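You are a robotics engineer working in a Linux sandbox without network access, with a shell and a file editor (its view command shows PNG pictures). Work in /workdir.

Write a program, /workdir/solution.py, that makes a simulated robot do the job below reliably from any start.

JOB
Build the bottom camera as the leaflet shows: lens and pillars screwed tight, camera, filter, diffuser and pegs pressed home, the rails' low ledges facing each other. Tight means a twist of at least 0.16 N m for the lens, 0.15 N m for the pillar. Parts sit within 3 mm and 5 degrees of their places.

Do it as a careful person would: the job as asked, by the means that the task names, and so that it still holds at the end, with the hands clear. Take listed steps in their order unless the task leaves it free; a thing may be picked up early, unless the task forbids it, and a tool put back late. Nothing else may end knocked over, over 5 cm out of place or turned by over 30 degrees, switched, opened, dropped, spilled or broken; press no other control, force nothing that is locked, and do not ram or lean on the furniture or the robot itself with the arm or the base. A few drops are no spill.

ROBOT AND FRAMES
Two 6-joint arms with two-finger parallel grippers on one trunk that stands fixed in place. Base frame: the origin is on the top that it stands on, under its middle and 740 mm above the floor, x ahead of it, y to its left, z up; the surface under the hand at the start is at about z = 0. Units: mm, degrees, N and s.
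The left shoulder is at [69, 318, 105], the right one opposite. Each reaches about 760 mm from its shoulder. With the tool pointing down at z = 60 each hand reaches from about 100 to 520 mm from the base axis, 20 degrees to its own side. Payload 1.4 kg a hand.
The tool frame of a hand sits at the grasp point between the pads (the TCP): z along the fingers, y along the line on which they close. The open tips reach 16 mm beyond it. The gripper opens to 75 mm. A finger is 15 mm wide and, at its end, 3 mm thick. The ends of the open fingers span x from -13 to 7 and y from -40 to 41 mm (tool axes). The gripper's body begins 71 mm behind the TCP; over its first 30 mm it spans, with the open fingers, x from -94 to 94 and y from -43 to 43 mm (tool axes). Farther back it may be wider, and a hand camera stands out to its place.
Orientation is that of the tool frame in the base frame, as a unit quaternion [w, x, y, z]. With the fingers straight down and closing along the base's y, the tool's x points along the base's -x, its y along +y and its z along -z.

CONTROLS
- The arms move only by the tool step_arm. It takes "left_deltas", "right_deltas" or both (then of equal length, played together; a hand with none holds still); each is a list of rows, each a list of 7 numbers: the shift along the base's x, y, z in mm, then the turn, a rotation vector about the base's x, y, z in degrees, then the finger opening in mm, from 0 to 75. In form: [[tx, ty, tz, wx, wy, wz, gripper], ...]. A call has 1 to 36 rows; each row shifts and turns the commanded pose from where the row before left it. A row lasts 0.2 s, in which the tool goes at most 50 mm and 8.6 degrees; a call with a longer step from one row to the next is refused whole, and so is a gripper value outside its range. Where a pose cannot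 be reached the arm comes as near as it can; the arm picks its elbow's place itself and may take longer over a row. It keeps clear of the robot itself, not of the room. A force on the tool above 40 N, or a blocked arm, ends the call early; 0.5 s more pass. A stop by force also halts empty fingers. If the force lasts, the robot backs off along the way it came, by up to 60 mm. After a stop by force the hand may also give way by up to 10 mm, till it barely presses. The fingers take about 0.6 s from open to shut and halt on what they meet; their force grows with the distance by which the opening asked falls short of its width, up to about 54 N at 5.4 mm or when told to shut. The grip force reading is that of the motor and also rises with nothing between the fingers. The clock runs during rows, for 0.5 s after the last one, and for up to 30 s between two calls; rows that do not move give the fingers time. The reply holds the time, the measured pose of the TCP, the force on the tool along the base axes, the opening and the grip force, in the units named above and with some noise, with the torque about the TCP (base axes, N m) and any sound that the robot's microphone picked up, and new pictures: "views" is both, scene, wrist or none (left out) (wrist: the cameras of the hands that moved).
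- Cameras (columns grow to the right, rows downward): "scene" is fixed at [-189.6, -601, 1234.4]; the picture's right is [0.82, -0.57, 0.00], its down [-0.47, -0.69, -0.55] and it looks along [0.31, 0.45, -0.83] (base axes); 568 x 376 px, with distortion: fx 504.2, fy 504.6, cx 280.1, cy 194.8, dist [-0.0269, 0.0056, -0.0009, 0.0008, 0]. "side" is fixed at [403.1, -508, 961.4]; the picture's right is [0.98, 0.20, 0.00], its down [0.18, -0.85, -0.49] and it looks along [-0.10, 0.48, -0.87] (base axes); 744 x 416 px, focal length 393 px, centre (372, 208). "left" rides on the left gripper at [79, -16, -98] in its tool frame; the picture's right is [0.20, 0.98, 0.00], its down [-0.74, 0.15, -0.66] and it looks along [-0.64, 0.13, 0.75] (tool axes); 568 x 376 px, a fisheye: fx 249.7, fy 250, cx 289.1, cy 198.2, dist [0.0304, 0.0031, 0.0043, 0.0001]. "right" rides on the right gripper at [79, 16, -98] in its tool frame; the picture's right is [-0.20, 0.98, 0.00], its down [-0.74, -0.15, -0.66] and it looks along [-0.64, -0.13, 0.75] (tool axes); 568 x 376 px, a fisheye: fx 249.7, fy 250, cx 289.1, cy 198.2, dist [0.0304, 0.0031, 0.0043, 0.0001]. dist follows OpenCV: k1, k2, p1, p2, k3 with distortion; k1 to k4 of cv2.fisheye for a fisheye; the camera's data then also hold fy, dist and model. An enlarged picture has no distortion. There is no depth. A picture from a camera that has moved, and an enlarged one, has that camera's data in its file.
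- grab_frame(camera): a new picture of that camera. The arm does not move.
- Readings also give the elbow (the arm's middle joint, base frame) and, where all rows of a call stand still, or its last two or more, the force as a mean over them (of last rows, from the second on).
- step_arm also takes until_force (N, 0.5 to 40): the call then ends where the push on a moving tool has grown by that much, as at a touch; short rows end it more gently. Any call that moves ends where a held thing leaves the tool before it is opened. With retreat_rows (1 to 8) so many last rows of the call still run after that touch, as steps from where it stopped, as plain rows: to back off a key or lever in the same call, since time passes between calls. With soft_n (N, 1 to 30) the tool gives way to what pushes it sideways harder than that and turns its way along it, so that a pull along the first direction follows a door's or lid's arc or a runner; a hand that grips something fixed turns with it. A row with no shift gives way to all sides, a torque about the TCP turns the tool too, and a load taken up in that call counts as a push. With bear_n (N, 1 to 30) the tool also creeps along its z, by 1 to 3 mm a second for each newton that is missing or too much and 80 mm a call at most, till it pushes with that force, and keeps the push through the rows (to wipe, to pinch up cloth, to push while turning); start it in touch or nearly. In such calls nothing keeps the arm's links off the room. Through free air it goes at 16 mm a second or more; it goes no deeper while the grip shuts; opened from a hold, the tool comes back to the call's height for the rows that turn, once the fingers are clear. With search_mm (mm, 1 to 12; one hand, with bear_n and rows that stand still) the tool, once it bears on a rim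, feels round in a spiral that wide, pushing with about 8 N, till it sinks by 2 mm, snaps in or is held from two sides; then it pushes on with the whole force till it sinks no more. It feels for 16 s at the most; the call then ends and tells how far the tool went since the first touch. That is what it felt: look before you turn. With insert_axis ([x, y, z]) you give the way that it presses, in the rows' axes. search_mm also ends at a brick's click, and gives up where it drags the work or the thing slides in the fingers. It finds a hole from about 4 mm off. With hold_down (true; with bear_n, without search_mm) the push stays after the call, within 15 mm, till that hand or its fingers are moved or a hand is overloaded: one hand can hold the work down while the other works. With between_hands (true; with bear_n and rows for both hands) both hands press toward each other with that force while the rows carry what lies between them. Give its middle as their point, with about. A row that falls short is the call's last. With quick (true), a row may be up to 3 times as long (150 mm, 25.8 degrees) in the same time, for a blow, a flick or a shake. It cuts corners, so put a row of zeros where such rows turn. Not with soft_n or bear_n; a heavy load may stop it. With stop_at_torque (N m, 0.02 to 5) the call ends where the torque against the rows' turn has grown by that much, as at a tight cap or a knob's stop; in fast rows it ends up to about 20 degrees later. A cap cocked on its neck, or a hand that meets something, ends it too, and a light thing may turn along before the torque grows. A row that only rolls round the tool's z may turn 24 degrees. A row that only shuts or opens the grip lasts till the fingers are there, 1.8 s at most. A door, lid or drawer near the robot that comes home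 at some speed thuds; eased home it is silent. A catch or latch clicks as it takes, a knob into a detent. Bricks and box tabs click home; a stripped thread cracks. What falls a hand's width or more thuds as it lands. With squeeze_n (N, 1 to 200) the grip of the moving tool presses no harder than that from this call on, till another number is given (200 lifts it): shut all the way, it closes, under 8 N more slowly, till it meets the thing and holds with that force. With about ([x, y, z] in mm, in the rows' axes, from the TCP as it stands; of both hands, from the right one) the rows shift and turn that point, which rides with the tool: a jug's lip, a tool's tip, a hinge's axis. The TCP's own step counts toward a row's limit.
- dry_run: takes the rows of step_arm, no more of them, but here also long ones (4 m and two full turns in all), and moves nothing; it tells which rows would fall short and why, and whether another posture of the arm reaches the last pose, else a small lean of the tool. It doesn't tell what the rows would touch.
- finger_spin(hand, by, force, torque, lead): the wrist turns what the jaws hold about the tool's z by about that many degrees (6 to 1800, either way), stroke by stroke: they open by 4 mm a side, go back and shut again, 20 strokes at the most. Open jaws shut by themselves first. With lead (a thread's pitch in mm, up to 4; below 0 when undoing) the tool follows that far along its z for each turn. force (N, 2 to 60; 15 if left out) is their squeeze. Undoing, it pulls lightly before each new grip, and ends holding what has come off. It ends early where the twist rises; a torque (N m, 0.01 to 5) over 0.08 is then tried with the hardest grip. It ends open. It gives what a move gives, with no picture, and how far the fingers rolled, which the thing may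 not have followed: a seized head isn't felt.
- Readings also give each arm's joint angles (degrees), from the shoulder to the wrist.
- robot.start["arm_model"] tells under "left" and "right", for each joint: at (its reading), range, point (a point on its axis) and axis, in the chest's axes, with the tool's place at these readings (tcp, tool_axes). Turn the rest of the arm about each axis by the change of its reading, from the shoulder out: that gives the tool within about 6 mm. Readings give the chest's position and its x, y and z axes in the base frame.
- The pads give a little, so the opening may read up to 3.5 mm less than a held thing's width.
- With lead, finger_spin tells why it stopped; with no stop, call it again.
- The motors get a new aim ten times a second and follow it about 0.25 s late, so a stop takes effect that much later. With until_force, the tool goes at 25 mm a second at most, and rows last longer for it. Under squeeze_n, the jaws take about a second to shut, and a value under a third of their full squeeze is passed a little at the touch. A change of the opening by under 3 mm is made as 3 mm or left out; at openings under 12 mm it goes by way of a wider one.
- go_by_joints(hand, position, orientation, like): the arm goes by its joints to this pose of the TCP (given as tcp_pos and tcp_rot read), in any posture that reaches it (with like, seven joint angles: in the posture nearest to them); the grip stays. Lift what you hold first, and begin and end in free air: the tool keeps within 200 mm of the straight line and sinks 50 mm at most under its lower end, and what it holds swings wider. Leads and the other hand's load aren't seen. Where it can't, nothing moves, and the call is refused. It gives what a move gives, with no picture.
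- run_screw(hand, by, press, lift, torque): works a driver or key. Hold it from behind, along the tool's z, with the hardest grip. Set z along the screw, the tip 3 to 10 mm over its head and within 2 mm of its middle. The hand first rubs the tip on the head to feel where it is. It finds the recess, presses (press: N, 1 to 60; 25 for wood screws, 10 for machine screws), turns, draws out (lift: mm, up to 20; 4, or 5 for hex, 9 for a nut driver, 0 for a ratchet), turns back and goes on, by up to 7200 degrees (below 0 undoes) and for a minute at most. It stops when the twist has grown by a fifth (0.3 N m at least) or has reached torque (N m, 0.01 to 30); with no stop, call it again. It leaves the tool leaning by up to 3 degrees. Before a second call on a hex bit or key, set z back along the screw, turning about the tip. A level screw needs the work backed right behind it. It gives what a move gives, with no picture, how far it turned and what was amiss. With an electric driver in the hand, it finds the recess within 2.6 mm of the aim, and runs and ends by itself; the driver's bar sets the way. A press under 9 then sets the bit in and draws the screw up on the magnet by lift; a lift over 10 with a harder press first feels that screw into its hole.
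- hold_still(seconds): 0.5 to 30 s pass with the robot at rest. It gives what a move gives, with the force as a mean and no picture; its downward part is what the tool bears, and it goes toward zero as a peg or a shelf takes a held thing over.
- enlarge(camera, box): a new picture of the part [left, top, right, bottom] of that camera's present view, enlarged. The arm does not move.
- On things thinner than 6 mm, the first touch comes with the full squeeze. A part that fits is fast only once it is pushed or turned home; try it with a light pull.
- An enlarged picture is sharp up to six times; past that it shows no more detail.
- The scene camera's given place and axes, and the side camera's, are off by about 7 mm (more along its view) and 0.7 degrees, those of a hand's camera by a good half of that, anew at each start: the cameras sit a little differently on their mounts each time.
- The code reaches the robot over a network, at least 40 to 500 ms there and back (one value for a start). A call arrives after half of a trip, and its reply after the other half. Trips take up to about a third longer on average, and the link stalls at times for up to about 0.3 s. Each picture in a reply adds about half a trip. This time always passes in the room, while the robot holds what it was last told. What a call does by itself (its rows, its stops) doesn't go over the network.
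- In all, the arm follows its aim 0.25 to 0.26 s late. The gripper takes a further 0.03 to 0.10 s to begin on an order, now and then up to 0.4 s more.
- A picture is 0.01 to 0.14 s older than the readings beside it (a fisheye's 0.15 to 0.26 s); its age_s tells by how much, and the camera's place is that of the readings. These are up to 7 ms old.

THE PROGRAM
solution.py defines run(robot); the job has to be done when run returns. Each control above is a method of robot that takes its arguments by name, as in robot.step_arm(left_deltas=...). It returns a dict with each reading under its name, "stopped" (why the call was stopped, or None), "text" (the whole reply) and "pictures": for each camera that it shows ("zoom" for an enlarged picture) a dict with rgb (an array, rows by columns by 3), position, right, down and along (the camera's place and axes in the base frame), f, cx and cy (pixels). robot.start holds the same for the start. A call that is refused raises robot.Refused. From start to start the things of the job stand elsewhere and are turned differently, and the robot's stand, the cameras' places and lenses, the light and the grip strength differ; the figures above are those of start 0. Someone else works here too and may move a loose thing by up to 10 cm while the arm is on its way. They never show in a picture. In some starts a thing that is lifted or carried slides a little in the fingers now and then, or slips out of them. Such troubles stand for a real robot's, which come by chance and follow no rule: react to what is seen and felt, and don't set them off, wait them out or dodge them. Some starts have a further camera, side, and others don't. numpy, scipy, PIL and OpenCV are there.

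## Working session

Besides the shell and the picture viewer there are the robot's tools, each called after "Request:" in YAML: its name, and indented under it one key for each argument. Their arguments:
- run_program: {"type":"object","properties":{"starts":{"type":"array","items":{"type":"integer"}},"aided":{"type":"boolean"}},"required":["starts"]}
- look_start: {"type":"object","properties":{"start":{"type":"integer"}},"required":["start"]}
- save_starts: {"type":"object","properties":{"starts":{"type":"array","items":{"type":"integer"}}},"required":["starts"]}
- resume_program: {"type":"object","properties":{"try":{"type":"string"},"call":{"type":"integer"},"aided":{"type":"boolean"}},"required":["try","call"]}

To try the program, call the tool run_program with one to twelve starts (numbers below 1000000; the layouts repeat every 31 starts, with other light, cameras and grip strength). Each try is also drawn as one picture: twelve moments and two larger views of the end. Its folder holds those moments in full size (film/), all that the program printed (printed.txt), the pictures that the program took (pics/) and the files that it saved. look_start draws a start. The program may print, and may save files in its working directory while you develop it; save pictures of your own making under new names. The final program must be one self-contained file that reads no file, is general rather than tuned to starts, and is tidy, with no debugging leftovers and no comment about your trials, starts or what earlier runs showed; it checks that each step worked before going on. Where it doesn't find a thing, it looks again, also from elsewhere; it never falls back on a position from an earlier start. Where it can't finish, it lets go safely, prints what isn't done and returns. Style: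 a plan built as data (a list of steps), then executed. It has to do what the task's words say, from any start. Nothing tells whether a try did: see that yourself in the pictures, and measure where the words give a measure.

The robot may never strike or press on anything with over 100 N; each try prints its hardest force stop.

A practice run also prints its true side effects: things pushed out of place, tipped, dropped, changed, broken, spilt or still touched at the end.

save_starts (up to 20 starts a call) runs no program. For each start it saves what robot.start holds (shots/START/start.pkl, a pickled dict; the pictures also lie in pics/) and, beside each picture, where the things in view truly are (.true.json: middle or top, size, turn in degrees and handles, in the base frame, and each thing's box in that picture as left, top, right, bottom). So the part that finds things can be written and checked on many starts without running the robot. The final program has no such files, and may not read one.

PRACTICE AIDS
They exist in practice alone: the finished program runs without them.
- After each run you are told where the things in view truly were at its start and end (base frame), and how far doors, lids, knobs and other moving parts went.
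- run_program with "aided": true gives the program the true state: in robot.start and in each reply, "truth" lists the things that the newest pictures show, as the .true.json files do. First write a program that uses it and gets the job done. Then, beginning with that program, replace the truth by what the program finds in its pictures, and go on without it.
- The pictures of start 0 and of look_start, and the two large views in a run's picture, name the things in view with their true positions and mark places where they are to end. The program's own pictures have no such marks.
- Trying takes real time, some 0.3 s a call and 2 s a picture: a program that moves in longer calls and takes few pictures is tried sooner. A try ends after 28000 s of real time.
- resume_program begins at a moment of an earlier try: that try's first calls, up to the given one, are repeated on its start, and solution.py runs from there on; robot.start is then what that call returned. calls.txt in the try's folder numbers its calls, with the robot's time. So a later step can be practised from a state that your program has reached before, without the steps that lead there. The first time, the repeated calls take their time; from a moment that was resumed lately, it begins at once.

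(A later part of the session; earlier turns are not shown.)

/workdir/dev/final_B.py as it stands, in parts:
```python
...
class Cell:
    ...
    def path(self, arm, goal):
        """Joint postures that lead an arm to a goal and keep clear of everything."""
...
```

View /workdir/pics/m1.png

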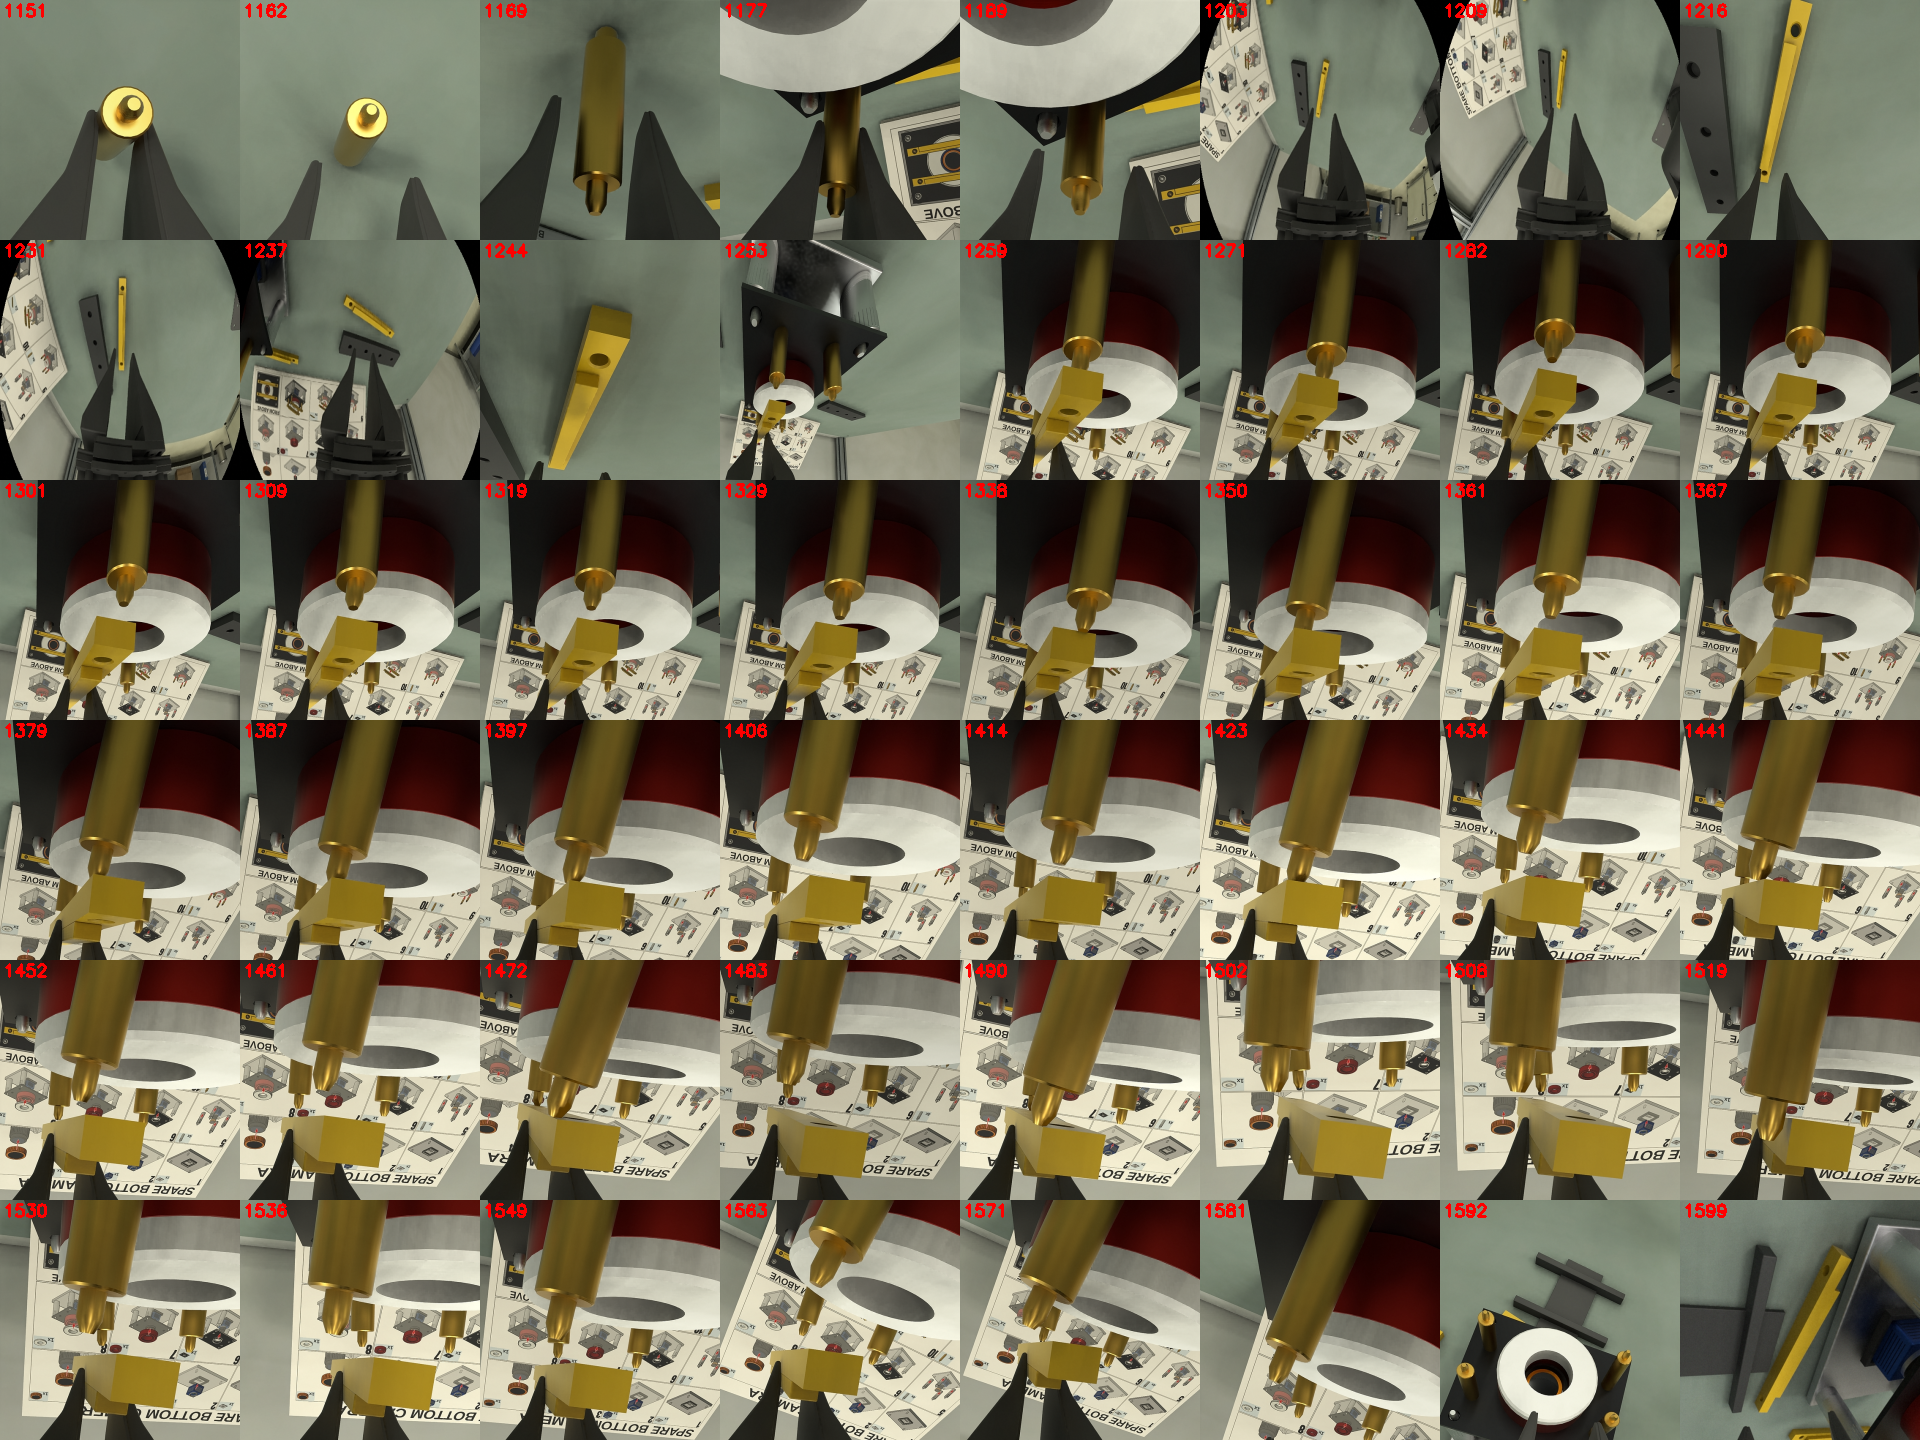

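View /workdir/pics/m2.png

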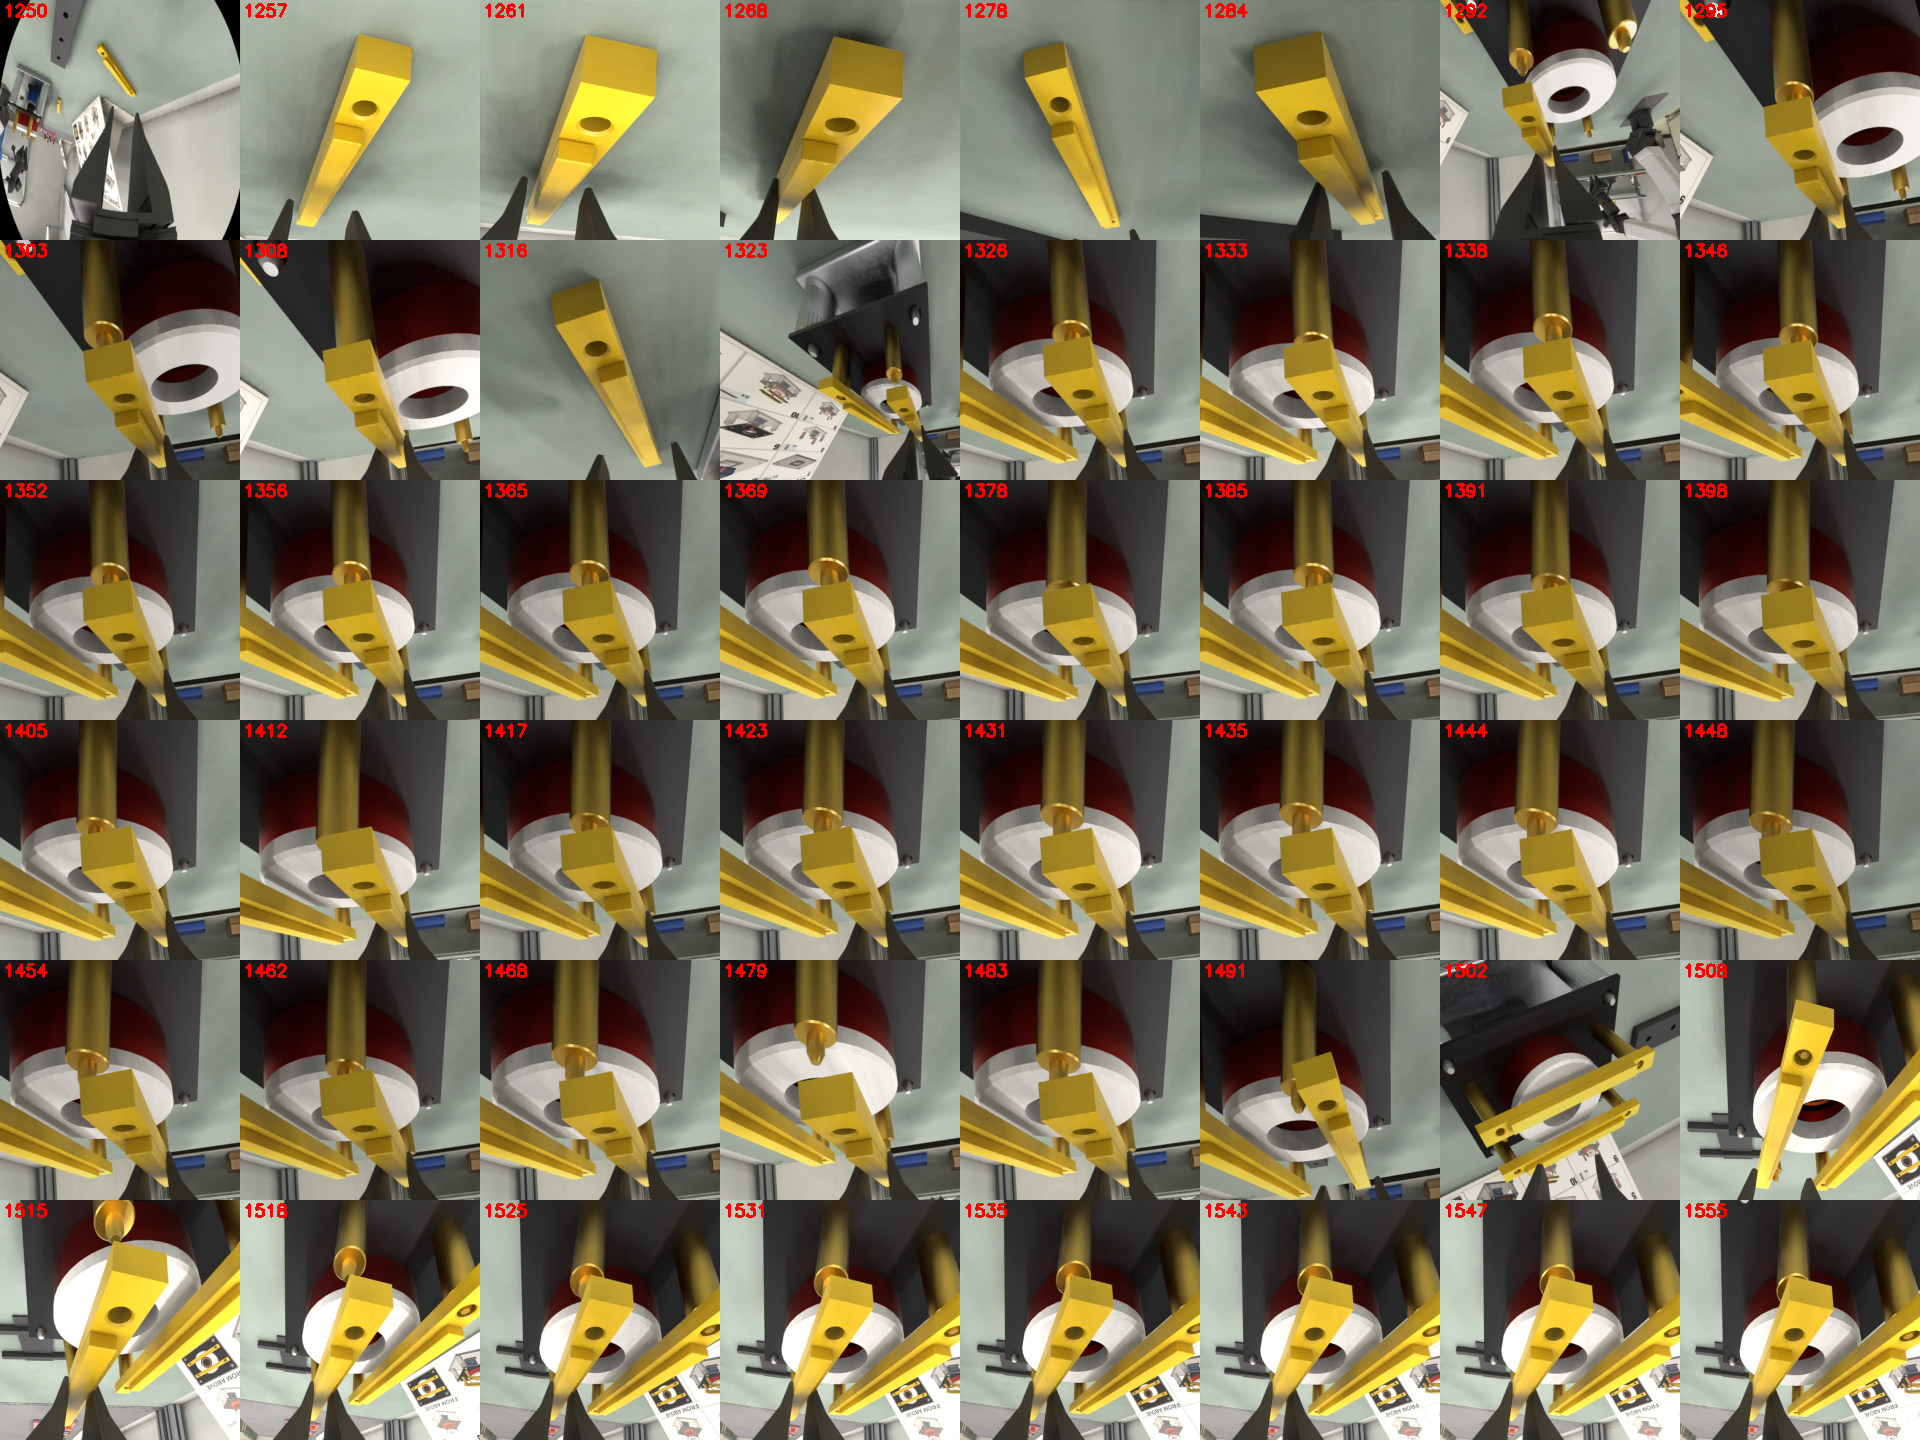

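View /workdir/pics/m3.png

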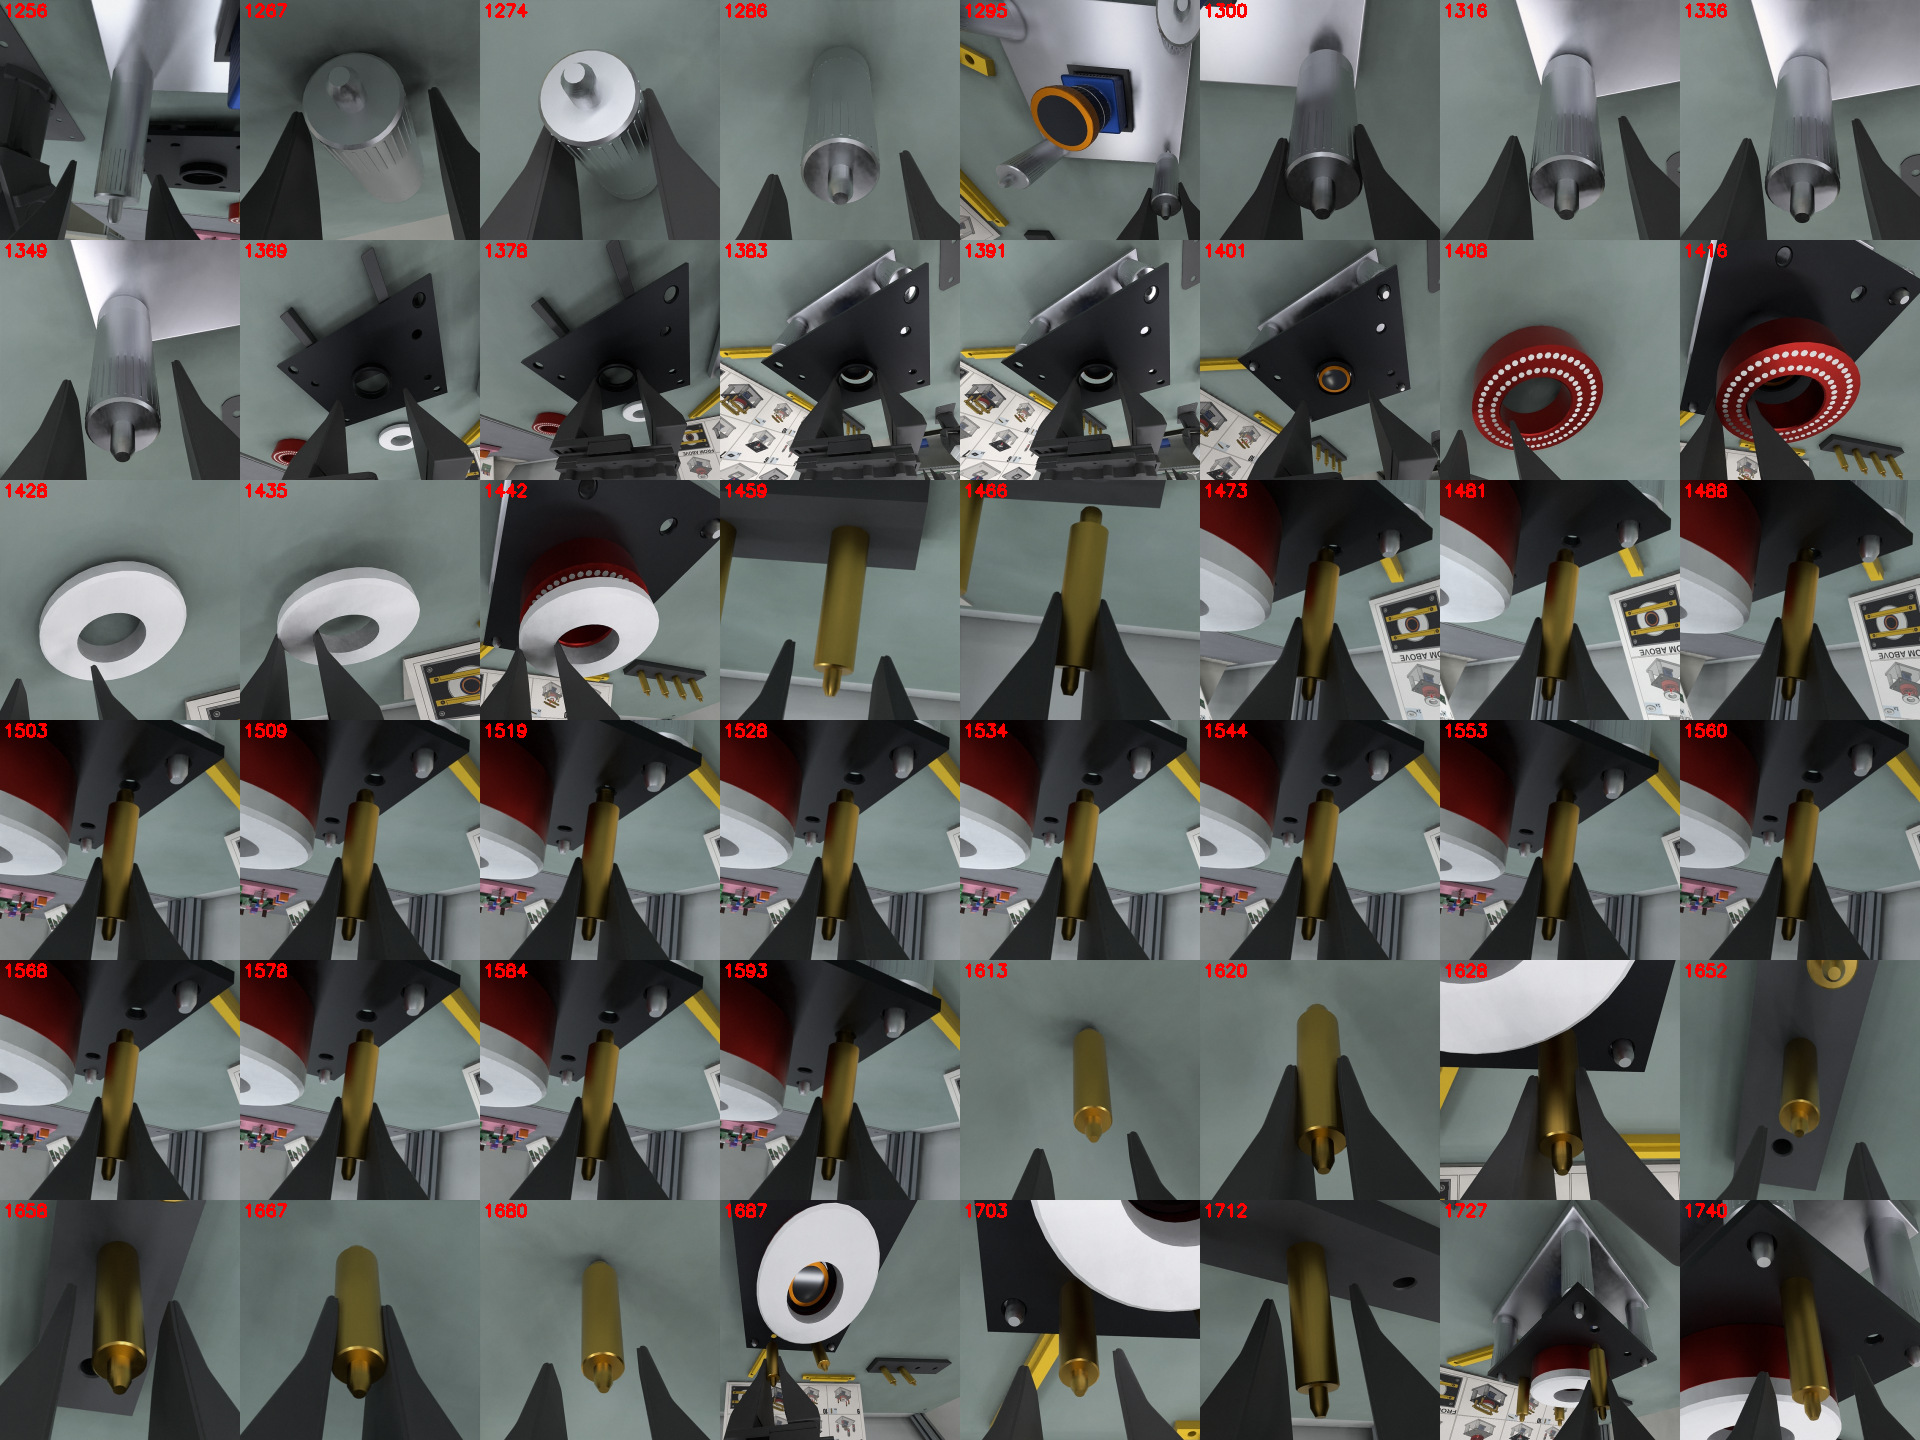

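```bash
cd /workdir; grep -n -A12 "def peg_shape\|def rail_shape\|def plate_shape" dev/src/*; ls -d runs/04[0-3]* | tr '\n' ' '; grep -n -A14 "def rel" dev/dbg.py; python - <<'E'
import glob,os,numpy as np
for s in (100,102,25):
    fs=sorted((int(os.path.basename(f).split('_')[0]),os.path.getmtime(f)) for f in glob.glob(f'runs/043_start{s}/pics/*.png'))
    t0=fs[0][1]
    print(s,[(k,round((t-t0)/60)) for k,t in fs[::len(fs)//12]])
E
```

```text
dev/src/2_shape.py:242:def plate_shape():
dev/src/2_shape.py-243-    shape = Shape()
dev/src/2_shape.py-244-    shape.box((-84, -66, 0), (84, 66, 6))
dev/src/2_shape.py-245-    shape.cylinder(25, 6, 16, bore=21.3, ends=(1,))
dev/src/2_shape.py-246-    shape.rim((0, 0, 6), 25, (1, 0), (0, 1))
dev/src/2_shape.py-247-    for a, b in CORNERS:
dev/src/2_shape.py-248-        shape.rim((72 * a, 54 * b, 6), 4.6, (-1, 0), (0, 1))
dev/src/2_shape.py-249-        shape.rim((64 * a, 28 * b, 6), 4.4, (-1, 0), (0, 1))
dev/src/2_shape.py-250-    return shape
dev/src/2_shape.py-251-
dev/src/2_shape.py-252-
dev/src/2_shape.py-253-def light_shape():
dev/src/2_shape.py-254-    shape = Shape()
--
dev/src/2_shape.py:268:def peg_shape(shape=None, place=(0, 0, 0)):
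dev/src/2_shape.py-269-    shape, at, z = shape or Shape(), place[:2], place[2]
dev/src/2_shape.py-270-    shape.cylinder(2.6, z - 0.5, z + 1, at, top_radius=3.6, ends=(-1,))
dev/src/2_shape.py-271-    shape.cylinder(3.6, z + 1, z + 8, at, ends=())
dev/src/2_shape.py-272-    shape.cylinder(7, z + 8, z + 58.3, at, ends=(1,), rounding=0.6, crease=False)
dev/src/2_shape.py-273-    shape.rim((*at, z + 8), 7, (1, 0), (0, -1))
dev/src/2_shape.py-274-    shape.cylinder(3, z + 58.3, z + 64, at, ends=())
dev/src/2_shape.py-275-    shape.cylinder(3, z + 64, z + 67.4, at, top_radius=1.6, ends=(1,), crease=False)
dev/src/2_shape.py-276-    return shape
dev/src/2_shape.py-277-
dev/src/2_shape.py-278-
dev/src/2_shape.py:279:def rail_shape():
dev/src/2_shape.py-280-    shape = Shape()
dev/src/2_shape.py-281-    shape.box((-78, -7, 0), (78, 7, 10))
dev/src/2_shape.py-282-    shape.box((-56, -2.5, 10), (56, 7, 16))
dev/src/2_shape.py-283-    for x in (-64, 64):
dev/src/2_shape.py-284-        shape.rim((x, 0, 10), 3.4, (-1, 0), (0, 1))
dev/src/2_shape.py-285-    return shape
dev/src/2_shape.py-286-
dev/src/2_shape.py-287-
dev/src/2_shape.py-288-def holder_shape(pegs=()):
dev/src/2_shape.py-289-    shape = Shape()
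dev/src/2_shape.py-290-    shape.box((-101, -22.3, 0), (101, 22.3, 13.5), crease=False)
dev/src/2_shape.py-291-    for place in pegs:
runs/040_start14 runs/040_start6 runs/042_start16 runs/042_start17 runs/042_start18 runs/042_start19 runs/042_start20 runs/042_start21 runs/042_start22 runs/042_start23 runs/042_start24 runs/042_start32 runs/042_start35 runs/042_start41 runs/043_start100 runs/043_start101 runs/043_start102 runs/043_start104 runs/043_start105 runs/043_start106 runs/043_start25 runs/043_start26 runs/043_start27 runs/043_start28 runs/043_start29 runs/043_start30 19:    def rel(s,p,goal,tag=''): s.p('   REL',tag,twist(inv(goal)@p.pose),s.tr(p))
20-    def __getattr__(s,n):
21-        def f(**k):
22-            if time.time()-s.t0>s.wall: s.p('WALL LIMIT'); raise SystemExit
23-            r=getattr(s.robot,n)(**k); s.n+=1
24-            if 'left_tcp_pos' in r: s.last=r
25-            if r.get('truth'): s.truth=r['truth']
26-            x=[l for l in r['text'].split('\n') if not re.match(r"stops so far|(left|right)(_(tcp|force|mean|wrist|grip|grasp|joint|elbow)| joints allow)|chest|t:|truth|picture",l) and l.strip()]
27-            if n in('enlarge','grab_frame'): x=[]
28-            print(s.n,n,{a:((len(b),np.sum(b,0)[:6].round(1).tolist()) if 'deltas' in a else b) for a,b in k.items() if a!='box'},x,*[(h[0],r[h+'_joint angles'],r[h+'_force'],r[h+'_wrist_torque'],r[h+'_grip_width']) for h in ('left','right') if h+'_force' in r and (h+'_deltas' in k or k.get('hand')==h)],file=s.g,flush=True)
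29-            if x: s.p('   TEXT',n,' | '.join(x)[:400])
30-            return r
31-        return f
32-def overlay(cell,arm,view,parts):
33-    im=np.ascontiguousarray((255*(view.rgb[:,:,::-1]/255)**.75).astype(np.uint8))
--
74:def rel(cell,R,p,goal):
75-    R.p('   REL',p.kind.name,twist(inv(goal)@p.pose),'|',terr(cell,R,p).split(' est')[0])
76-def st(R,a,tag=''):
77-    R.p('   ST',tag,'pos',a.pose[:3,3],'aim-read',difference(a.aim,a.read_pose()),'F',a.reading('force'),'T',a.reading('wrist_torque'),'w',a.reading('grip_width'),a.reading('grasp_force'))
78-def bring(cell,R,p,goal):
79-    t=time.process_time(); legs=route(cell,p,goal()); R.p('ROUTE',[(a.side,n,twist(T).round()) for a,n,T in legs],round(route.cost,1),round(time.process_time()-t,1))
80-    for a,n,T in legs[:-1]:
81-        pick(cell,a,p,n); R.p(terr(cell,R,p), twist(p.value@p.kind.grasps[n].tool))
82-        set_down(cell,a,n,T); R.p(terr(cell,R,p))
83-    a,n,_=legs[-1]
84-    pick(cell,a,p,n); R.p(terr(cell,R,p), twist(p.value@p.kind.grasps[n].tool))
85-    turn=easiest_turn(cell,a,p,n,goal()); return a,n,turn,lambda h: raised(goal()@turn,h)@inv(p.value)
86-def report(cell,R):
87-    import lay; cwd=os.getcwd(); s=int(cwd.split('start')[-1])%31; os.chdir('/workdir'); T=lay.things(s); os.chdir(cwd)
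88-    R.p('BENCH',twist(cell.bench.pose),'leaflet',cell.bench.leaflet is not None and twist(inv(cell.bench.pose)@cell.bench.leaflet)); o=[]
100 [(0, 0), (305, 0), (627, 0), (947, 0), (1220, 0), (1500, 0), (1761, 0), (2044, 0), (2337, 0), (2618, 0), (2905, 0), (3186, 0), (3466, 0)]
102 [(0, 0), (214, 0), (447, 0), (665, 0), (916, 0), (1182, 0), (1425, 0), (1617, 0), (1851, 0), (2059, 0), (2279, 0), (2493, 0), (2702, 0)]
25 [(0, 0), (115, 0), (230, 0), (368, 0), (514, 0), (624, 0), (808, 0), (976, 0), (1104, 0), (1218, 0), (1341, 0), (1487, 0), (1591, 0)]
```

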